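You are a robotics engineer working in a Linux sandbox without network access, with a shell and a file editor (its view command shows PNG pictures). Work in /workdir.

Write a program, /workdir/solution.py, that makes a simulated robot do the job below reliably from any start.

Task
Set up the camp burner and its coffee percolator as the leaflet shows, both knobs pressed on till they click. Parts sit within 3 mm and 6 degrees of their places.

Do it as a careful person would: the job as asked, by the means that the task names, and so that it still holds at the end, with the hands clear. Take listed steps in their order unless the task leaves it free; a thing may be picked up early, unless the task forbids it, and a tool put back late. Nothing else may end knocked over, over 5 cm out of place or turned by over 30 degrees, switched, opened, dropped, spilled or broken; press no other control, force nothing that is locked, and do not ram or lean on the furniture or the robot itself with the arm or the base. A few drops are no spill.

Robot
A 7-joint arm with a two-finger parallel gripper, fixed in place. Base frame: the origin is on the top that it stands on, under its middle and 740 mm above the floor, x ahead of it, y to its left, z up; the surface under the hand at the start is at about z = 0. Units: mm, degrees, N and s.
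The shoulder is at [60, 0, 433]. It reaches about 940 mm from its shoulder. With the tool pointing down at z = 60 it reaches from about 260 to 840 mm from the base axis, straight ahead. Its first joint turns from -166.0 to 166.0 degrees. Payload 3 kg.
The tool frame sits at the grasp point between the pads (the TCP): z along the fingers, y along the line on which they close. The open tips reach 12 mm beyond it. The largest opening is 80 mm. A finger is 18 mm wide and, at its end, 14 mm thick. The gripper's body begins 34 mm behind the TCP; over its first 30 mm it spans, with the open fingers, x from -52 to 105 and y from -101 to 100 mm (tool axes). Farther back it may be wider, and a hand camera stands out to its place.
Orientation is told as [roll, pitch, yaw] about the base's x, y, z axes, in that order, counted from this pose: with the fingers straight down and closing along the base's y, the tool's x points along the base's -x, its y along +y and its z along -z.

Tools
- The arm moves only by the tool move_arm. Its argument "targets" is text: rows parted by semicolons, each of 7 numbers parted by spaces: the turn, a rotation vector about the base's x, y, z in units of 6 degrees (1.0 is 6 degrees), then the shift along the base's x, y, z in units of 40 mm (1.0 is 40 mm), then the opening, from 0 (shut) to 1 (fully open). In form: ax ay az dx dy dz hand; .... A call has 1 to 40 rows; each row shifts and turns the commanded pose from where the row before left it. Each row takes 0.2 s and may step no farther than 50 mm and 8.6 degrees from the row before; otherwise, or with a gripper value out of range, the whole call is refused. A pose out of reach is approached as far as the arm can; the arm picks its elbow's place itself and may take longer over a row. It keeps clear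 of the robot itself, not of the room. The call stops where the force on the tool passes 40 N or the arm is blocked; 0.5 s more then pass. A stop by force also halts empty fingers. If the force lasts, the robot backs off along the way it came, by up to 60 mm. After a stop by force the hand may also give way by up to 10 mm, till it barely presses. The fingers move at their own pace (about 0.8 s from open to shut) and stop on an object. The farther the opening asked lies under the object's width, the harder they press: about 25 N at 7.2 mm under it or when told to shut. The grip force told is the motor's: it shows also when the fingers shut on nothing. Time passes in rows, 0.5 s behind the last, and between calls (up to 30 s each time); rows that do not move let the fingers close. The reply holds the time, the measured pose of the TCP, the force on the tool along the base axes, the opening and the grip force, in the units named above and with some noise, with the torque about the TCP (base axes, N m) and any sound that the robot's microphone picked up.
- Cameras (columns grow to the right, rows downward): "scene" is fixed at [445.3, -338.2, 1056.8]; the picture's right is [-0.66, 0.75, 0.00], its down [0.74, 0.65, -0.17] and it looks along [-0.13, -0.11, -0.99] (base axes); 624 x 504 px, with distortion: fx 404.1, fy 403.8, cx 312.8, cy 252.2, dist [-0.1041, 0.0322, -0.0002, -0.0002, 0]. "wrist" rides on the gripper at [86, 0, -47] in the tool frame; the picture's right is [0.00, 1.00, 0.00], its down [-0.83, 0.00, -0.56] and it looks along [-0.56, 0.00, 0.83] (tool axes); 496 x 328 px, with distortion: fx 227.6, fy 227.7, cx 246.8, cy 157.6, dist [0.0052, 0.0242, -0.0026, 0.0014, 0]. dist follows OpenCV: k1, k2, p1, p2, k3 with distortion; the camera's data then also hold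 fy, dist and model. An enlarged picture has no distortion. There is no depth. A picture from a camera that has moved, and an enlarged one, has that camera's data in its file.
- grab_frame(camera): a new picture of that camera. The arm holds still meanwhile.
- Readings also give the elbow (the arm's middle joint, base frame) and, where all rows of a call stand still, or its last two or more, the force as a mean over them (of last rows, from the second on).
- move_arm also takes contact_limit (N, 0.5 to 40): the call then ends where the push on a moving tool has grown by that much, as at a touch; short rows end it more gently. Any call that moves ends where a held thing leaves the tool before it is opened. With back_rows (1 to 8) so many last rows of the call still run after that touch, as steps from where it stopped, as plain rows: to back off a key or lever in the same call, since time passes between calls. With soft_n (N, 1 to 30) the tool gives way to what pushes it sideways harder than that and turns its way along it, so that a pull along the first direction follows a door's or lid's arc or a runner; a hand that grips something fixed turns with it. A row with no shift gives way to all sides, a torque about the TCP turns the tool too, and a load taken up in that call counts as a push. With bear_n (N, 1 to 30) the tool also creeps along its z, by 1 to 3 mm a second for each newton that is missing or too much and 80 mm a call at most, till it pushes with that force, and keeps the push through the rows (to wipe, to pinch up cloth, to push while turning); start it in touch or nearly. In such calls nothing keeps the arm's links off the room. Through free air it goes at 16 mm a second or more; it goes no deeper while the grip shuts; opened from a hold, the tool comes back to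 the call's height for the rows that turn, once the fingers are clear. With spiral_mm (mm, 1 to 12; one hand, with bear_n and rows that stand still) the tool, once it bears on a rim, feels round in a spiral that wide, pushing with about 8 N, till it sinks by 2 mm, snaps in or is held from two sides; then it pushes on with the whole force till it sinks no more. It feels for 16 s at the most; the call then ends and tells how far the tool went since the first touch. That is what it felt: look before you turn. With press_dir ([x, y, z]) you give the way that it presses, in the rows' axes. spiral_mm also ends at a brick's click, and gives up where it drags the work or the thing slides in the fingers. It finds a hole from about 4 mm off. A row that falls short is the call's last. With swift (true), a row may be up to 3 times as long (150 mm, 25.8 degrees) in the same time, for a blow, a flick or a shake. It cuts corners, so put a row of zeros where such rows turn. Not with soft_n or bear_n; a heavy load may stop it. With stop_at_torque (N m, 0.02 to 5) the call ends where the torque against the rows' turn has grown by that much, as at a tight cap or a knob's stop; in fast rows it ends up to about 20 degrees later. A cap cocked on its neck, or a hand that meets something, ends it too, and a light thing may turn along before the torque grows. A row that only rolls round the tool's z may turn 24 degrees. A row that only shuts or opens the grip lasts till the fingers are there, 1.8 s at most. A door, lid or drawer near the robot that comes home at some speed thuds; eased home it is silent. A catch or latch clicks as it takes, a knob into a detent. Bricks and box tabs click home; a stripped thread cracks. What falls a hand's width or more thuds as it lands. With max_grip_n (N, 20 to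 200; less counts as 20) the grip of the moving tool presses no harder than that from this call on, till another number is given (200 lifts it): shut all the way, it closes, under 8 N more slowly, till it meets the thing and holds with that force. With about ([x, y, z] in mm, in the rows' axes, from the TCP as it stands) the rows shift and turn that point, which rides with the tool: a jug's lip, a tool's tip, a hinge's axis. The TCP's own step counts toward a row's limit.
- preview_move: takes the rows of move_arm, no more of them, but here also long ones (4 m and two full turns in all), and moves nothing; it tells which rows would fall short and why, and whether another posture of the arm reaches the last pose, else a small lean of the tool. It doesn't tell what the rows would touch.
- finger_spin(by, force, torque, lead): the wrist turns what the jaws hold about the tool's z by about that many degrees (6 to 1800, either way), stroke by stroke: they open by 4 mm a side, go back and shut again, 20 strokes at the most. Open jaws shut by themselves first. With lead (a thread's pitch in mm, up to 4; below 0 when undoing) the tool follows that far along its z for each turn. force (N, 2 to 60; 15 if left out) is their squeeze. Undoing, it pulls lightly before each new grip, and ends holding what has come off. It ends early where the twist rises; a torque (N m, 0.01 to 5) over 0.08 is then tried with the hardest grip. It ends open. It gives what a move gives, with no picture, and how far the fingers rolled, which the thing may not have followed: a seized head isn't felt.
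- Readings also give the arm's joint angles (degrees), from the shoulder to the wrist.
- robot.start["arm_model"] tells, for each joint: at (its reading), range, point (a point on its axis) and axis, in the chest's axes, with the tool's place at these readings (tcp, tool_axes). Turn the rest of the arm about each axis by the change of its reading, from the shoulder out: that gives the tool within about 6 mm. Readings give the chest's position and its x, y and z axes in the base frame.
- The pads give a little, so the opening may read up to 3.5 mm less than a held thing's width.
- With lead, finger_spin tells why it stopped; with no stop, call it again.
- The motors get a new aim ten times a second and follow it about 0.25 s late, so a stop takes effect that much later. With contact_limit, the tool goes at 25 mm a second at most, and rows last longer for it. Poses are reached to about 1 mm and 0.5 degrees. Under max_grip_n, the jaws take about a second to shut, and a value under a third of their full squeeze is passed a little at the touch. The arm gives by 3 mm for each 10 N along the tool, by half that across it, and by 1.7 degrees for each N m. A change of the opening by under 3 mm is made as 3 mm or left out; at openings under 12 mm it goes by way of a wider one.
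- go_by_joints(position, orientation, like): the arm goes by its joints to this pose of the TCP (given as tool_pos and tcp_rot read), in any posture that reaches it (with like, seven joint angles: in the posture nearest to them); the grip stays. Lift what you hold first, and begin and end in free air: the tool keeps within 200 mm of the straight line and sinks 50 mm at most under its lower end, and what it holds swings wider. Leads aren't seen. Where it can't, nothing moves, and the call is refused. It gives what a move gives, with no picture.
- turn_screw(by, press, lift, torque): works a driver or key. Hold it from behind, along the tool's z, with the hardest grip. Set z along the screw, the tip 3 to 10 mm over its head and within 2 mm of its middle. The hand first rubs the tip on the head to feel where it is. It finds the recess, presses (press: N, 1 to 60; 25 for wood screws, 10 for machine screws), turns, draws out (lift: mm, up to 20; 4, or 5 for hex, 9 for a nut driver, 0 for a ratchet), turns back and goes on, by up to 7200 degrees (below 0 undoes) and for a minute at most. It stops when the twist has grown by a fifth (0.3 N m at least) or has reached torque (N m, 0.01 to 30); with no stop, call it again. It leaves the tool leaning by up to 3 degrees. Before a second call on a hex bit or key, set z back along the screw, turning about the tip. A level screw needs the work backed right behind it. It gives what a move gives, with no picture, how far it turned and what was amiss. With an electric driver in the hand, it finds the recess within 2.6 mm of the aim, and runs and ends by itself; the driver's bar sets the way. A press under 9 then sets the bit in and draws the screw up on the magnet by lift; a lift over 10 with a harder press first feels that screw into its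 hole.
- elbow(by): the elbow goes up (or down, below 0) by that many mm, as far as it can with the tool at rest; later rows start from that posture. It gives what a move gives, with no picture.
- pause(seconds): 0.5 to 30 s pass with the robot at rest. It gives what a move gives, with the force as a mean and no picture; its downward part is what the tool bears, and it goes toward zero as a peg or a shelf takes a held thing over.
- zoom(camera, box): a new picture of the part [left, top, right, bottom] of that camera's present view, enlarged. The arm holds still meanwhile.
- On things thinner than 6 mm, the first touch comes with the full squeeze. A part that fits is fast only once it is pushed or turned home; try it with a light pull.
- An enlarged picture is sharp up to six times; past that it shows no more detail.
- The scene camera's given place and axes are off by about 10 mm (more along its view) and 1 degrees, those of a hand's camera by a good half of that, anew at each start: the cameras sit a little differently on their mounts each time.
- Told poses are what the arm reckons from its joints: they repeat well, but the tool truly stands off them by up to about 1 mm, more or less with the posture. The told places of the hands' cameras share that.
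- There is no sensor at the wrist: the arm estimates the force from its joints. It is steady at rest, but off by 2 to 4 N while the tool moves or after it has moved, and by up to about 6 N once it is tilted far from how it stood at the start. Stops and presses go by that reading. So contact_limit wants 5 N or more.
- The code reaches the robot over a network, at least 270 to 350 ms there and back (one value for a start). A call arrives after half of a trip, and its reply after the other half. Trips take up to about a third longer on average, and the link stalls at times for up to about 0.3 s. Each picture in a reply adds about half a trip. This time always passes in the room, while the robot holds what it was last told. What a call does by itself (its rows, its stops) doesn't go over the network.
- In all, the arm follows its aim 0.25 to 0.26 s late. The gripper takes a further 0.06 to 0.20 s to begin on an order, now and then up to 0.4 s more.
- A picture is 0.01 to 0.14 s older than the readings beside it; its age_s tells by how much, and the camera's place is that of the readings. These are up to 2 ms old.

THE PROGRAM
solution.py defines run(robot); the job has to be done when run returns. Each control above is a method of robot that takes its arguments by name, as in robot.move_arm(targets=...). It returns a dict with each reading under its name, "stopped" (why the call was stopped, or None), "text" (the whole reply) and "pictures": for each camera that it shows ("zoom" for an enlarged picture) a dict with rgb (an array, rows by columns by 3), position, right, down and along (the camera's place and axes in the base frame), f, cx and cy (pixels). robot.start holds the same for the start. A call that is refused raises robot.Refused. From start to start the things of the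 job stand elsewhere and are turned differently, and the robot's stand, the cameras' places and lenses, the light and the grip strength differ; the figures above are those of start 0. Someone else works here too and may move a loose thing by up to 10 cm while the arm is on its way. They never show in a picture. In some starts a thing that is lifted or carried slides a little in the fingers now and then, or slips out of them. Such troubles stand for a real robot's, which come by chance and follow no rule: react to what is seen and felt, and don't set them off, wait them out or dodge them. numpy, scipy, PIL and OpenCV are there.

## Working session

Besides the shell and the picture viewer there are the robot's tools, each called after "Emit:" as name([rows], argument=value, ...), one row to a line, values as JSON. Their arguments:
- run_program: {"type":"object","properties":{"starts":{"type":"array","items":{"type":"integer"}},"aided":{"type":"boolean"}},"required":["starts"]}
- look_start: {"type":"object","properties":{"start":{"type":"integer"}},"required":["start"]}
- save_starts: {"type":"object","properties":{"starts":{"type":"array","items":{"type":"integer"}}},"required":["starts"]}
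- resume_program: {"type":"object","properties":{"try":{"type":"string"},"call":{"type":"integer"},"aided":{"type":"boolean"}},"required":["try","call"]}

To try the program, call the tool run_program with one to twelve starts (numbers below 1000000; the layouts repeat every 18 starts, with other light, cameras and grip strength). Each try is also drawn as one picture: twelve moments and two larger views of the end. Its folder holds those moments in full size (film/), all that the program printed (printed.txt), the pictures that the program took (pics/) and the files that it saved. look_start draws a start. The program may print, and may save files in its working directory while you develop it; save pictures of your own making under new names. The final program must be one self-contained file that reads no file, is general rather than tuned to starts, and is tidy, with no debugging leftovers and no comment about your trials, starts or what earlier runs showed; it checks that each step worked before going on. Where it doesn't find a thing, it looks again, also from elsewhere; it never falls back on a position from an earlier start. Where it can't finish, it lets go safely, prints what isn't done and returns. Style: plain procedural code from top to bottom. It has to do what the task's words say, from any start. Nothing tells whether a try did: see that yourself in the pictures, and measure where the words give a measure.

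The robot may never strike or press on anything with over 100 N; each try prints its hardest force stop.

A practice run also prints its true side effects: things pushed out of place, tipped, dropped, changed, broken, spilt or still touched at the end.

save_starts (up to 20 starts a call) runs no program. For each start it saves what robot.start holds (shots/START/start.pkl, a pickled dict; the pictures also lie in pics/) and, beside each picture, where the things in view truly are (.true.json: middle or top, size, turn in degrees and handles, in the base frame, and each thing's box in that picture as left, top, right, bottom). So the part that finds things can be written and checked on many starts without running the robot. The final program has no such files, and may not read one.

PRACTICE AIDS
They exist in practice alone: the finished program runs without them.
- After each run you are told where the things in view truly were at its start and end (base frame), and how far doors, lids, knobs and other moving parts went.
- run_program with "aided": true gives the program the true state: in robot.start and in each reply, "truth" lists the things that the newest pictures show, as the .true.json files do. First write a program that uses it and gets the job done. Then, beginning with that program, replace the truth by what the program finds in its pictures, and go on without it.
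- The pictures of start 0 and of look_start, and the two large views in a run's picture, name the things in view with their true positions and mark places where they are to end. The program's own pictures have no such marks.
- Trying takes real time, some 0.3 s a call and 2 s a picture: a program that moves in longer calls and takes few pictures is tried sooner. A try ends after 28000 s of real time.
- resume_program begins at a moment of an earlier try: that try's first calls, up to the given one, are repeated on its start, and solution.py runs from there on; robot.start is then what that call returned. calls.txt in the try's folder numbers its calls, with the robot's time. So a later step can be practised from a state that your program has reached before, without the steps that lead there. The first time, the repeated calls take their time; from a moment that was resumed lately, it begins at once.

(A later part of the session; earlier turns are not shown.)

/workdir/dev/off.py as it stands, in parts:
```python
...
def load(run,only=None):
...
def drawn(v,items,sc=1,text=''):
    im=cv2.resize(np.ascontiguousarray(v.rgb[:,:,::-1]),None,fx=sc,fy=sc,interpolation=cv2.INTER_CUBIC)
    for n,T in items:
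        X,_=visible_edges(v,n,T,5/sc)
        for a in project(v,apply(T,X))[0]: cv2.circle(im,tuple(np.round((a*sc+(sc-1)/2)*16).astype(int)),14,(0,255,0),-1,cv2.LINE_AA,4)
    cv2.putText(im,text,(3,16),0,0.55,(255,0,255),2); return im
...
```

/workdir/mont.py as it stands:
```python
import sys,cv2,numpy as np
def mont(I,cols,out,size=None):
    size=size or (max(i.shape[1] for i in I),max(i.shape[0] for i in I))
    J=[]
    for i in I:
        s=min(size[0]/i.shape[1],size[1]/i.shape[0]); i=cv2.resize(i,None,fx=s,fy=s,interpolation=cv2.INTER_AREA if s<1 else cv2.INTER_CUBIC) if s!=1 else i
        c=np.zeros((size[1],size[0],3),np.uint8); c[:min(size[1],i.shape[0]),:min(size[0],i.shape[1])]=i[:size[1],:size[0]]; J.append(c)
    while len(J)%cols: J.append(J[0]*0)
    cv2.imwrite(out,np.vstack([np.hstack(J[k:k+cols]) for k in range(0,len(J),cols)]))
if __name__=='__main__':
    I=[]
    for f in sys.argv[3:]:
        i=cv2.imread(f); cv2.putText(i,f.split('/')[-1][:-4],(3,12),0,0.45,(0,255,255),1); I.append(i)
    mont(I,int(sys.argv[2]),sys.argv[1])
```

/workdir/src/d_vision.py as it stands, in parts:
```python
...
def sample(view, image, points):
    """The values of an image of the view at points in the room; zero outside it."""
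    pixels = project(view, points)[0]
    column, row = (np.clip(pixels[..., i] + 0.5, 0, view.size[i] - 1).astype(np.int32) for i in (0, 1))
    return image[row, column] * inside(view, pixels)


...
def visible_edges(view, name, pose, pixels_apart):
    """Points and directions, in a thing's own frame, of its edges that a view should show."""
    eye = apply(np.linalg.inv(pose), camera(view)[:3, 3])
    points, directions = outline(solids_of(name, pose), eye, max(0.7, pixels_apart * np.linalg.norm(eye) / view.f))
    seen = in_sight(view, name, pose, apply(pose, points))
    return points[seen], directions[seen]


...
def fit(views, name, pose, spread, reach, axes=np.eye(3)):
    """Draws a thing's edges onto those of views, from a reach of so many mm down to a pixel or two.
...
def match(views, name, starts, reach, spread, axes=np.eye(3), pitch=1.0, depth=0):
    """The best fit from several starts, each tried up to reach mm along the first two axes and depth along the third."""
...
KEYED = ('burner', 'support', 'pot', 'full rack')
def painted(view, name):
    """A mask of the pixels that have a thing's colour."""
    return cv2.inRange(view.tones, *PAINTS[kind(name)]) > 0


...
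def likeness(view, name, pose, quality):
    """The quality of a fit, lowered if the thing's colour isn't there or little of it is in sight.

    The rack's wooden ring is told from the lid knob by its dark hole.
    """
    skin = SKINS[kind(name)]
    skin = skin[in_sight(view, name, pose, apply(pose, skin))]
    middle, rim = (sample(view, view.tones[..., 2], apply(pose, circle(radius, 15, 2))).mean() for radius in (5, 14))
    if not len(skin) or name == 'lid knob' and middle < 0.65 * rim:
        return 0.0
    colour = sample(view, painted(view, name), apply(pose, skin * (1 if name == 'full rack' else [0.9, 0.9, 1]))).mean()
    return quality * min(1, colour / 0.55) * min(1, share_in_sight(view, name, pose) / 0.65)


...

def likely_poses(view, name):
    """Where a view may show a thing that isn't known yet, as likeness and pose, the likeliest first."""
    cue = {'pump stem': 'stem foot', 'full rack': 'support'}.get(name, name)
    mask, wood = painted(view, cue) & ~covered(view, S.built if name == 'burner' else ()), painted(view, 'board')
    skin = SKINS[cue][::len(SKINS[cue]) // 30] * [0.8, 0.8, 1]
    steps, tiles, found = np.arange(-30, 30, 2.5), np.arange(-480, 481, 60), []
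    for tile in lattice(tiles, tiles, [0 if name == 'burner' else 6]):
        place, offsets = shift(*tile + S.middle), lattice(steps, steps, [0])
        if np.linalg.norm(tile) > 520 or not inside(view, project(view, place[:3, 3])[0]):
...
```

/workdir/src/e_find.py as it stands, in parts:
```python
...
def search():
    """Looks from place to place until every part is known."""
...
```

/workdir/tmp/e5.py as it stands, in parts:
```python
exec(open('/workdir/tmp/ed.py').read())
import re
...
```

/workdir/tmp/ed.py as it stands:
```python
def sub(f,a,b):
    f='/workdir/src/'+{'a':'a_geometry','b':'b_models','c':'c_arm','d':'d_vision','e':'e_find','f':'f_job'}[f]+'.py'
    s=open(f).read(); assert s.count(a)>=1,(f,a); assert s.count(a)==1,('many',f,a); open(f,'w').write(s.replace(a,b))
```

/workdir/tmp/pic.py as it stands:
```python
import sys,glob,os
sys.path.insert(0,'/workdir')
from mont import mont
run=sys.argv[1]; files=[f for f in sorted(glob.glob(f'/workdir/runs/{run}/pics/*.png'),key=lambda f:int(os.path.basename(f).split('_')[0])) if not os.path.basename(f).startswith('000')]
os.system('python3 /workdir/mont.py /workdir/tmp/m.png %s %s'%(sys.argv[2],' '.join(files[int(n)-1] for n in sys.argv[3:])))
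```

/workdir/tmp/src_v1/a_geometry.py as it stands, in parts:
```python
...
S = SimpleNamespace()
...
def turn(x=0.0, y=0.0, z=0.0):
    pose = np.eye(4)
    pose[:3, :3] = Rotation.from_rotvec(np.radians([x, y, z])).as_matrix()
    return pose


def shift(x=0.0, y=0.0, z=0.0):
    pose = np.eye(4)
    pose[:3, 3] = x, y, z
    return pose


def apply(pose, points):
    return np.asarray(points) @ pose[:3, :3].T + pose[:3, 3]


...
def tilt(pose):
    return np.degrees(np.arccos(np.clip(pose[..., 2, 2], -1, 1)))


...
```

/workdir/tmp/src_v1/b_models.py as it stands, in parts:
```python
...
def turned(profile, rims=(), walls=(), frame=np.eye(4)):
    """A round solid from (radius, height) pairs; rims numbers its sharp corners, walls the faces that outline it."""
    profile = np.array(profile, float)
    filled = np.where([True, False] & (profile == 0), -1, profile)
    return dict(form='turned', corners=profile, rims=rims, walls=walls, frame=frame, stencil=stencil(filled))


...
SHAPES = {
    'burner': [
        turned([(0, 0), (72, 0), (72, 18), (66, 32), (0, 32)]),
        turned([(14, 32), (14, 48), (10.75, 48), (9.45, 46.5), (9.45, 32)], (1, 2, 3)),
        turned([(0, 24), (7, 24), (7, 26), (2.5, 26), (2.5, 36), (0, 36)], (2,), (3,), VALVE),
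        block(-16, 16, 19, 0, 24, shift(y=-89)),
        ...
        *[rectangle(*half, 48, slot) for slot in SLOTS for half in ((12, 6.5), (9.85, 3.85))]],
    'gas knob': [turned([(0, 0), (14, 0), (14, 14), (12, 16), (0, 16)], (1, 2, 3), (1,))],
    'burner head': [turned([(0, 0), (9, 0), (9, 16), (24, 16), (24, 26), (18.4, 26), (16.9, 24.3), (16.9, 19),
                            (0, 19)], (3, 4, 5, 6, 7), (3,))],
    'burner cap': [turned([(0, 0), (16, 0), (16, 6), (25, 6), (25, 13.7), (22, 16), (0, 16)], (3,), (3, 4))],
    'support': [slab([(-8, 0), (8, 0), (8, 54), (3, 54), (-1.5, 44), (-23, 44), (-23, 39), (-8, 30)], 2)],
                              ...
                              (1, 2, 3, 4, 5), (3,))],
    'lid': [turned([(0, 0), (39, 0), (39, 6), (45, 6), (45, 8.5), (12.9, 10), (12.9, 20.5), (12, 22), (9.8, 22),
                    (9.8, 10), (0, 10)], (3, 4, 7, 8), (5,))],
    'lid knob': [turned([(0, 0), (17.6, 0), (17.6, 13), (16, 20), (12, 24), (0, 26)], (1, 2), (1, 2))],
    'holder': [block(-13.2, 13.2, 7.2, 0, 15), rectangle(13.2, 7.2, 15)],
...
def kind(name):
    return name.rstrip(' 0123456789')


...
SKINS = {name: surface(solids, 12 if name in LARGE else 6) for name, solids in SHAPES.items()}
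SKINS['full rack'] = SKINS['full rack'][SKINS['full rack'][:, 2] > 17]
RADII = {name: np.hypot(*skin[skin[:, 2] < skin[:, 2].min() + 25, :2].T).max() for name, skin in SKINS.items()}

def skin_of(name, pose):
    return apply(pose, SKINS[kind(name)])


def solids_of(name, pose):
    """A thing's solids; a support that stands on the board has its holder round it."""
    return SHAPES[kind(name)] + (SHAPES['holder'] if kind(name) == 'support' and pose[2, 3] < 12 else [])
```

```bash
cd /workdir; grep -h "CASE\|NOT TOPP\|GONE" runs/029_start*/log.txt | cut -c13-110; cat tmp/ps0.txt tmp/ps1.txt | sed 's/\[[^|,]*//g' | cut -c1-170 | grep "FAILED\|TIGHT\|None\|side\|Error"; cat tmp/ps?.txt | wc -l; pgrep -f plan_sim
```

```text
c56 p32 CASE lid 28 32 [292.0, -242.0, 19.0] 180 49.0 moved 49.0
c81 p40 CASE spreader plate 36 40 [219.0, -329.0, 14.0] 0 -156.0 moved 49.0
c104 p48 CASE burner cap 44 48 [245.0, -715.0, 16.0] 180 -160.0 moved 27.0
c123 p53 CASE gas knob 52 53 [1097.0, -248.0, -732.0] 0 -168.0 moved 827.0
c147 p61 CASE lid knob 57 61 [130.0, -740.0, 21.0] 180 -84.0 moved 15.0
c171 p69 CASE burner head 65 69 [345.0, -376.0, 17.0] 169 119.0 moved 92.0
c178 p72 NOT TOPPLED basket
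c203 p81 CASE pump stem 77 81 [313.0, -449.0, 14.0] 101 112.0 moved 16.0
c229 p92 CASE support 1 88 92 [15.0, -416.0, 2.0] 90 -7.0 moved 44.0
c55 p31 CASE lid 27 31 [198.0, -251.0, 19.0] 0 33.0 moved 81.0
c79 p39 CASE spreader plate 35 39 [279.0, -374.0, 14.0] 180 171.0 moved 28.0
c103 p47 CASE burner cap 43 47 [110.0, -796.0, 16.0] 0 -141.0 moved 34.0
c126 p55 CASE gas knob 51 55 [157.0, -773.0, 16.0] 0 126.0 moved 37.0
c150 p63 CASE lid knob 59 63 [162.0, -696.0, 21.0] 180 121.0 moved 14.0
c174 p71 CASE burner head 67 71 [98.0, -728.0, 21.0] 0 -175.0 moved 32.0
opple(name,pin,pout,h): note('NOT TOPPLED',name); continue
c53 p29 CASE lid 25 29 [381.0, -30.0, 19.0] 180 -126.0 moved 5.0
c76 p37 CASE spreader plate 33 37 [283.0, 34.0, 33.0] 36 31.0 moved 38.0
c101 p45 CASE burner cap 41 45 [619.0, -393.0, 16.0] 180 4.0 moved 29.0
c125 p53 CASE gas knob 49 53 [576.0, -267.0, 12.0] 158 -127.0 moved 77.0
c149 p61 CASE lid knob 57 61 [588.0, -453.0, 21.0] 180 -71.0 moved 27.0
c173 p69 CASE burner head 65 69 [408.0, -380.0, 13.0] 180 107.0 moved 18.0
c197 p77 CASE basket 73 77 [236.0, -233.0, 23.0] 7 108.0 moved 68.0
c221 p85 CASE pump stem 81 85 [446.0, -511.0, 60.0] 0 -147.0 moved 147.0
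c245 p93 CASE support 1 89 93 [416.0, -483.0, 16.0] 90 31.0 moved 115.0
c55 p30 CASE lid 26 30 [494.0, -362.0, 11.0] 0 -68.0 moved 83.0
c58 p32 NOT TOPPLED spreader plate
c81 p40 CASE burner cap 36 40 [190.0, -223.0, 16.0] 180 170.0 moved 20.0
c105 p48 CASE gas knob 44 48 [646.0, -314.0, 16.0] 180 -55.0 moved 8.0
c128 p56 CASE lid knob 52 56 [288.0, -162.0, 21.0] 180 113.0 moved 37.0
c152 p64 CASE burner head 60 64 [204.0, -157.0, 21.0] 180 140.0 moved 12.0
c177 p72 CASE basket 68 72 [714.0, -292.0, 296.0] 29 -158.0 moved 42.0
c184 p75 NOT TOPPLED pump stem
c213 p86 CASE support 1 82 86 [620.0, -211.0, 10.0] 90 -150.0 moved 27.0
118 L0 63s  | support 1: put down pot | basket: 2x None, put down basket , TIGHT, FAILED
120 L3 61s  | burner cap: TIGHT | support 1: put down pump stem 
138 L10 58s  | burner cap: TIGHT
148 L5 22s  | burner cap: TIGHT, FAILED
158 L2 50s  | gas knob: TIGHT
170 L0 73s  | basket: 5x None, put down basket , put down basket , put down basket , put down basket , put down basket , FAILED
174 L5 46s  | burner cap: TIGHT
125 L10 31s  | burner cap: TIGHT, FAILED
155 L17 50s  | burner head: 6x None, FAILED
80
```

```bash
cd /workdir && python3 tmp/pic.py 029_start10 3 30 46 59 67 79 90 && cp tmp/m.png tmp/a.png; python3 tmp/pic.py 029_start4 3 51 91 35 && cp tmp/m.png tmp/b.png;  python3 - <<'E'
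import cv2,numpy as np
a,b=cv2.imread('/workdir/tmp/a.png'),cv2.imread('/workdir/tmp/b.png'); cv2.imwrite('/workdir/tmp/m.png',np.vstack([a,b]))
E
```

```text
(no output)
```

View /workdir/tmp/m.png

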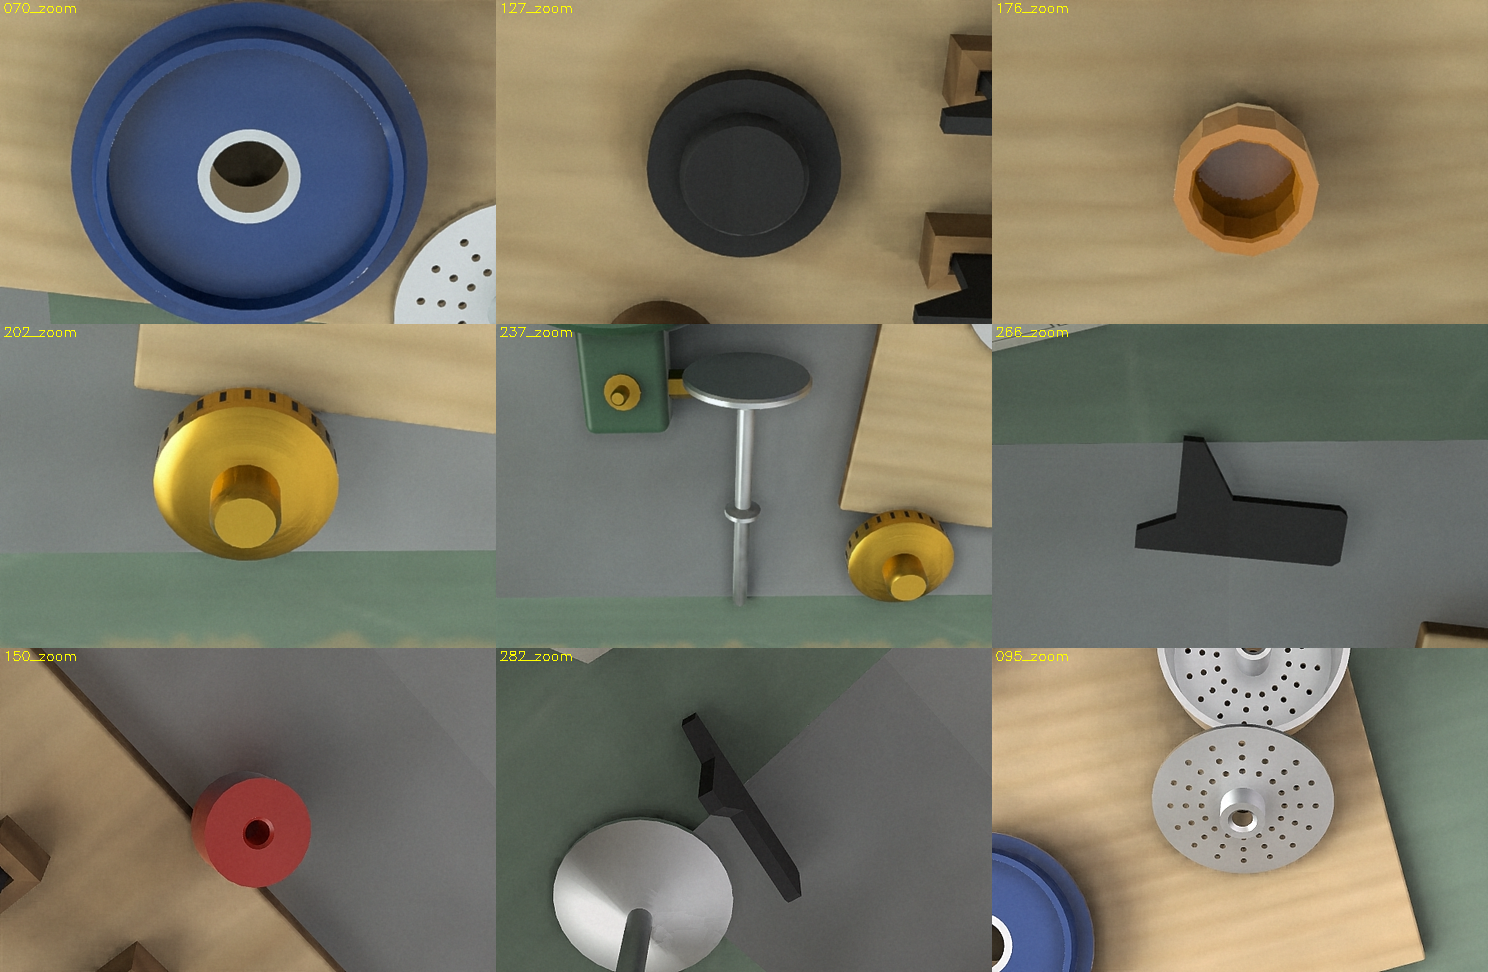

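```bash
cd /workdir && cat > tmp/e6.py <<'E'
exec(open('/workdir/tmp/ed.py').read())
sub('b',"""[turned([(0, 0), (14, 0), (14, 14), (12, 16), (0, 16)], (1, 2, 3), (1,))]""",
"""[turned([(0, 9), (3.6, 9), (3.6, 0), (14, 0), (14, 14), (12, 16), (0, 16)], (2, 3, 4, 5), (3,))]""")
sub('b',"""[turned([(0, 0), (9, 0), (9, 16), (24, 16), (24, 26), (18.4, 26), (16.9, 24.3), (16.9, 19),
                            (0, 19)], (3, 4, 5, 6, 7), (3,))]""","""[turned([(0, 0), (7.6, 0), (9, 1.4), (9, 13), (24, 16), (24, 26), (18.4, 26), (16.9, 24.3),
                            (16.9, 19), (0, 19)], (1, 4, 5, 6, 7, 8), (2, 4))]""")
sub('b',"""[turned([(0, 0), (16, 0), (16, 6), (25, 6), (25, 13.7), (22, 16), (0, 16)], (3,), (3, 4))]""",
"""[turned([(0, 0), (15, 0), (16, 1), (16, 6), (25, 6), (25, 13.7), (22, 16), (0, 16)], (1, 4), (4, 5))]""")
sub('b',"""[turned([(0, 0), (39, 0), (39, 6), (45, 6), (45, 8.5), (12.9, 10), (12.9, 20.5), (12, 22), (9.8, 22),
                    (9.8, 10), (0, 10)], (3, 4, 7, 8), (5,))]""","""[turned([(9.8, 6), (12.7, 6), (35.6, 6), (35.6, 0), (38, 0), (39, 1), (39, 6), (45, 6), (45, 8.5), (12.9, 10),
                    (12.9, 20.5), (12, 22), (9.8, 22)], (0, 1, 3, 7, 8, 11, 12), (9,))]""")
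sub('b',"""[turned([(0, 0), (17.6, 0), (17.6, 13), (16, 20), (12, 24), (0, 26)], (1, 2), (1, 2))]""",
"""[turned([(0, 12), (13.2, 12), (13.2, 0), (17.6, 0), (17.6, 13), (16, 20), (12, 24), (0, 26)],
                        (2, 3, 4), (3, 4))]""")
sub('b',"""RADII = {""","""CENTRES = {name: (skin.min(0) + skin.max(0)) / 2 * [name == 'support', 0, 1] for name, skin in SKINS.items()}
SIZES = {name: np.linalg.norm(skin - CENTRES[name], axis=1).max() for name, skin in SKINS.items()}
RADII = {""")
sub('b',"""(SHAPES['holder'] if kind(name) == 'support' and pose[2, 3] < 12 else [])""","""(SHAPES['holder'] if kind(name) == 'support' and not astray(pose) else [])""")
sub('b',"""def solids_of(name, pose):""","""def middle_of(name, pose):
    return apply(pose, CENTRES[kind(name)])


def astray(pose):
    \"\"\"Whether a thing doesn't simply stand on the table or a board.\"\"\"
    return tilt(pose) > 26 or pose[2, 3] > 14


def solids_of(name, pose):""")
sub('d','''def likely_poses(view, name):''','''def attitudes(name, tilts):
    """Poses, about a part's middle, that tip it by the given angles to every side."""
    keyed, step = kind(name) in KEYED, np.clip(300 / SIZES[kind(name)], 8, 18)
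    return [turn(z=yaw) @ turn(y=angle) @ turn(z=spin) @ shift(*-CENTRES[kind(name)]) for angle in tilts
            for yaw in np.linspace(0, 360, int((1 if keyed else np.sin(np.radians(angle))) * 360 / step) + 1, False)
            for spin in ((0, 90, 270) if kind(name) == 'support' and angle > 45 else (90,))]


def measure_any_way(views, name, middle):
    """The pose of a part that lies any way up near a place, and how like the part it looks in views from all round."""
    step, results = np.clip(300 / SIZES[kind(name)], 9, 18), []
    for tilts in np.array_split(np.linspace(0, 180, int(180 / step) + 1), 6):
        pose, quality, _ = match(views, name, shift(*middle) @ attitudes(name, tilts), 16, [9] * 6, pitch=4, depth=12)
        if kind(name) in KEYED:
            pose, quality, _ = match(views, name, [pose @ turn(z=yaw) for yaw in range(0, 360, 8)], 2, [4] * 6, pitch=2)
        pose, quality, _ = fit(views, name, pose, [4] * 6, 2)
        score = np.mean([likeness(view, name, pose, quality) for view in views]) * (skin_of(name, pose)[:, 2].min() > -3)
        edges = sum(len(visible_edges(view, name, pose, 4)[0]) for view in views)
        results.append(((score - 0.3) * edges, pose, score))
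    note('  any way', *('%.0f:%.2f/%.0f' % (tilt(pose), score, evidence) for evidence, pose, score in results))  #dev
    return max(results, key=lambda entry: entry[0])[1:]


def likely_poses(view, name):''')
sub('d',"""    if not len(skin) or name == 'lid knob' and middle < 0.65 * rim:""","""    if not len(skin) or name == 'lid knob' and not astray(pose) and middle < 0.65 * rim:""")
sub('d',"""    colour = sample(view, painted(view, name), apply(pose, skin * (1 if name == 'full rack' else [0.9, 0.9, 1]))).mean()
""","""    colour = sample(view, painted(view, name), apply(pose, skin * (1 if name == 'full rack' else [0.9, 0.9, 1]))).mean()
""")
E
python3 tmp/e6.py
cat > tmp/l1.py <<'E'
exec(open('/workdir/dev/off.py').read())
import re,time
def cases():
    for run in sorted(glob.glob('/workdir/runs/029_start*')):
        for l in open(run+'/log.txt'):
            m=re.search(r'CASE (.*?) (\d+) (\d+) \[(.*?)\] (\d+)',l)
            if m and int(m[3])-int(m[2])==4 and float(m[4].split(',')[2])<100: yield run,m[1],int(m[2]),np.array([float(x) for x in m[4].split(',')]),int(m[5])
def note(*a): global last; last=' '.join(map(str,a))
if __name__=='__main__':
  rng=np.random.default_rng(0); ims=[]; part=int(sys.argv[1])
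  for i,(run,name,first,c,tl) in enumerate(list(cases())[part::2]):
    if len(sys.argv)>2 and not any(k in name for k in sys.argv[2:]): continue
    V=load(run,range(first,first+5)); r=V[2].rec; S.things={k:v for k,v in r['things'].items() if k not in r['built'][1:]}; S.mount_error=r['mount_error']; t0=time.time()
    pose,score=measure_any_way(V[2:],name,c+rng.uniform(-8,8,3))
    print(run[-2:],name,'tilt %d/%.0f'%(tl,tilt(pose)),'%.2f'%score,(middle_of(name,pose)-c).round(1),'low %.1f'%skin_of(name,pose)[:,2].min(),'%.0fs'%(time.time()-t0),last[9:],flush=True)
    cv2.imwrite('/workdir/tmp/any_%d_%02d.png'%(part,i),drawn(V[2],[(name,pose)],1,name))
E
(python3 tmp/l1.py 0 > tmp/l0.txt 2>&1 &); timeout 575 python3 tmp/l1.py 1 > tmp/l1.txt 2>&1; cat tmp/l0.txt tmp/l1.txt | sort -k2,3 | cut -c1-170
```

```text
t4 basket tilt 7/7 0.74 [ 0.4 -0.8 -0.2] low -0.4 15s  7:0.74/699 36:0.00/-488 101:0.31/12 118:0.00/-356 156:0.00/-285 173:0.75/429
10 burner cap tilt 180/180 0.65 [-0.8 -0.2 -0.7] low 7.2 5s  0:0.74/183 27:0.00/-126 60:0.00/-144 134:0.00/-250 180:0.65/294 180:0.65/293
t3 burner cap tilt 0/1 0.83 [ 1.  -0.1  0.6] low 8.4 5s  1:0.83/237 26:0.38/34 67:0.00/-158 148:0.25/-39 179:0.55/227 179:0.56/234
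t4 burner cap tilt 180/179 0.65 [ 0.8 -0.1 -0.4] low 7.1 6s  1:0.77/193 36:0.33/13 69:0.00/-171 137:0.00/-236 179:0.65/293 179:0.64/285
t6 burner cap tilt 180/180 0.75 [-0.3 -0.6 -0.3] low 7.7 6s  1:0.90/238 12:0.62/129 100:0.00/-182 141:0.00/-222 180:0.75/346 180:0.75/348
10 burner head tilt 169/169 0.74 [-0.9 -0.2  0.3] low -0.1 6s  11:0.00/-340 30:0.00/-346 65:0.00/-335 130:0.00/-233 169:0.74/381 169:0.74/378
t3 burner head tilt 0/0 0.87 [ 0.3 -0.3  0.7] low 8.6 8s  0:0.87/766 27:0.36/83 62:0.27/-36 127:0.22/-69 141:0.26/-34 164:0.20/-94
t4 burner head tilt 180/180 0.72 [ 1.  -0.5  0.1] low -0.1 8s  9:0.00/-344 32:0.00/-346 68:0.00/-282 125:0.00/-234 179:0.66/316 180:0.72/362
t6 burner head tilt 180/180 0.86 [-0.3 -0.8 -0.2] low 7.7 8s  4:0.20/-105 45:0.21/-105 67:0.00/-338 125:0.00/-217 173:0.44/107 180:0.86/385
t3 gas knob tilt 0/0 0.78 [ 0.1 -0.   0.9] low 8.8 3s  0:0.78/275 20:0.34/23 70:0.29/-4 113:0.31/5 180:0.75/209 180:0.75/209
t4 gas knob tilt 158/158 0.70 [1.2 0.1 0.4] low 0.6 3s  22:0.53/123 22:0.52/121 75:0.28/-8 145:0.37/33 158:0.70/184 158:0.70/183
t6 gas knob tilt 180/180 0.84 [-0.4 -0.4  0.2] low 8.2 3s  0:0.61/169 24:0.35/28 67:0.25/-22 135:0.28/-11 180:0.84/245 180:0.84/246
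10 lid knob tilt 180/180 0.62 [-1.   0.3 -0.4] low 7.6 4s  2:0.56/134 46:0.39/42 99:0.27/-19 126:0.30/1 164:0.40/81 180:0.62/261
t3 lid knob tilt 180/179 0.72 [ 0.6 -0.3  0.4] low 8.4 5s  30:0.38/40 39:0.36/29 96:0.24/-39 130:0.29/-5 164:0.39/70 179:0.72/348
t4 lid knob tilt 180/180 0.68 [ 1.1 -0.4  0.1] low 8.1 4s  0:0.59/141 38:0.34/21 84:0.27/-19 130:0.32/16 164:0.39/68 180:0.68/306
t6 lid knob tilt 180/180 0.68 [-0.5 -0.3 -0.4] low 7.6 5s  1:0.69/185 35:0.40/47 82:0.31/6 131:0.31/5 161:0.47/124 180:0.68/259
10 lid tilt 180/180 0.61 [-1.2  0.5  0.5] low 8.5 16s  8:0.32/27 37:0.00/-415 74:0.00/-406 128:0.00/-511 156:0.28/-39 180:0.61/598
t3 lid tilt 0/0 0.76 [0.1 0.2 0.4] low 8.2 18s  0:0.76/616 34:0.00/-379 102:0.00/-397 107:0.00/-458 156:0.23/-132 179:0.39/162
t4 lid tilt 180/180 0.66 [ 0.5  0.2 -0.2] low 7.7 17s  8:0.36/85 33:0.00/-419 99:0.00/-397 126:0.00/-500 155:0.28/-38 180:0.66/686
t6 lid tilt 0/0 0.78 [-0.1 -0.4  0.1] low -0.0 13s  0:0.78/666 34:0.00/-412 72:0.00/-394 129:0.00/-506 165:0.21/-175 180:0.00/-555
10 pump stem tilt 101/98 0.48 [-1.5 -0.3  3. ] low 0.0 11s  27:0.00/-151 46:0.00/-173 98:0.48/118 107:0.00/-189 134:0.00/-205 161:0.00/-195
t4 pump stem tilt 0/0 0.81 [ 0.2 -0.1  0.1] low -0.0 9s  0:0.81/279 35:0.00/-163 89:0.20/-57 117:0.22/-50 154:0.00/-191 170:0.28/-10
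10 spreader plate tilt 0/0 0.61 [-0.6 -0.5 -0.4] low 7.5 11s  0:0.61/286 34:0.00/-260 72:0.00/-266 128:0.00/-211 163:0.00/-183 179:0.62/198
t3 spreader plate tilt 180/180 0.77 [-0.2 -0.2  0. ] low 8.0 11s  0:0.59/321 32:0.00/-323 72:0.00/-302 130:0.00/-236 157:0.00/-231 180:0.77/370
t4 spreader plate tilt 36/36 0.84 [ 0.2  0.4 -0.8] low 6.8 11s  36:0.84/469 36:0.61/250 91:0.41/72 130:0.00/-178 144:0.77/269 147:0.62/186
10 support 1 tilt 90/90 0.73 [-0.2  0.9  0.2] low 0.0 31s  10:0.00/-181 81:0.00/-209 90:0.73/308 90:0.73/310 110:0.00/-220 180:0.00/-215
t4 support 1 tilt 90/90 0.54 [ 0.6 -0.2 -1.3] low -0.9 21s  10:0.00/-170 49:0.00/-172 90:0.54/154 90:0.54/154 151:0.00/-196 167:0.00/-202
t6 support 1 tilt 90/90 0.58 [-0.3 -0.3 -0.2] low 7.6 25s  3:0.00/-124 80:0.42/50 89:0.58/128 90:0.58/129 121:0.00/-145 163:0.00/-166
```

```bash
cd /workdir && python3 - <<'E'
import subprocess
fs=[]
for p in (0,1):
    for i,l in enumerate(open(f'/workdir/tmp/l{p}.txt')):
        if l.startswith(('10 pump','10 lid t','10 lid k','t6 burner head','t6 support','t6 burner cap')): fs.append('/workdir/tmp/any_%d_%02d.png'%(p,i))
subprocess.run(['python3','mont.py','tmp/m.png','3']+fs)
E
```

```text
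(no output)
```

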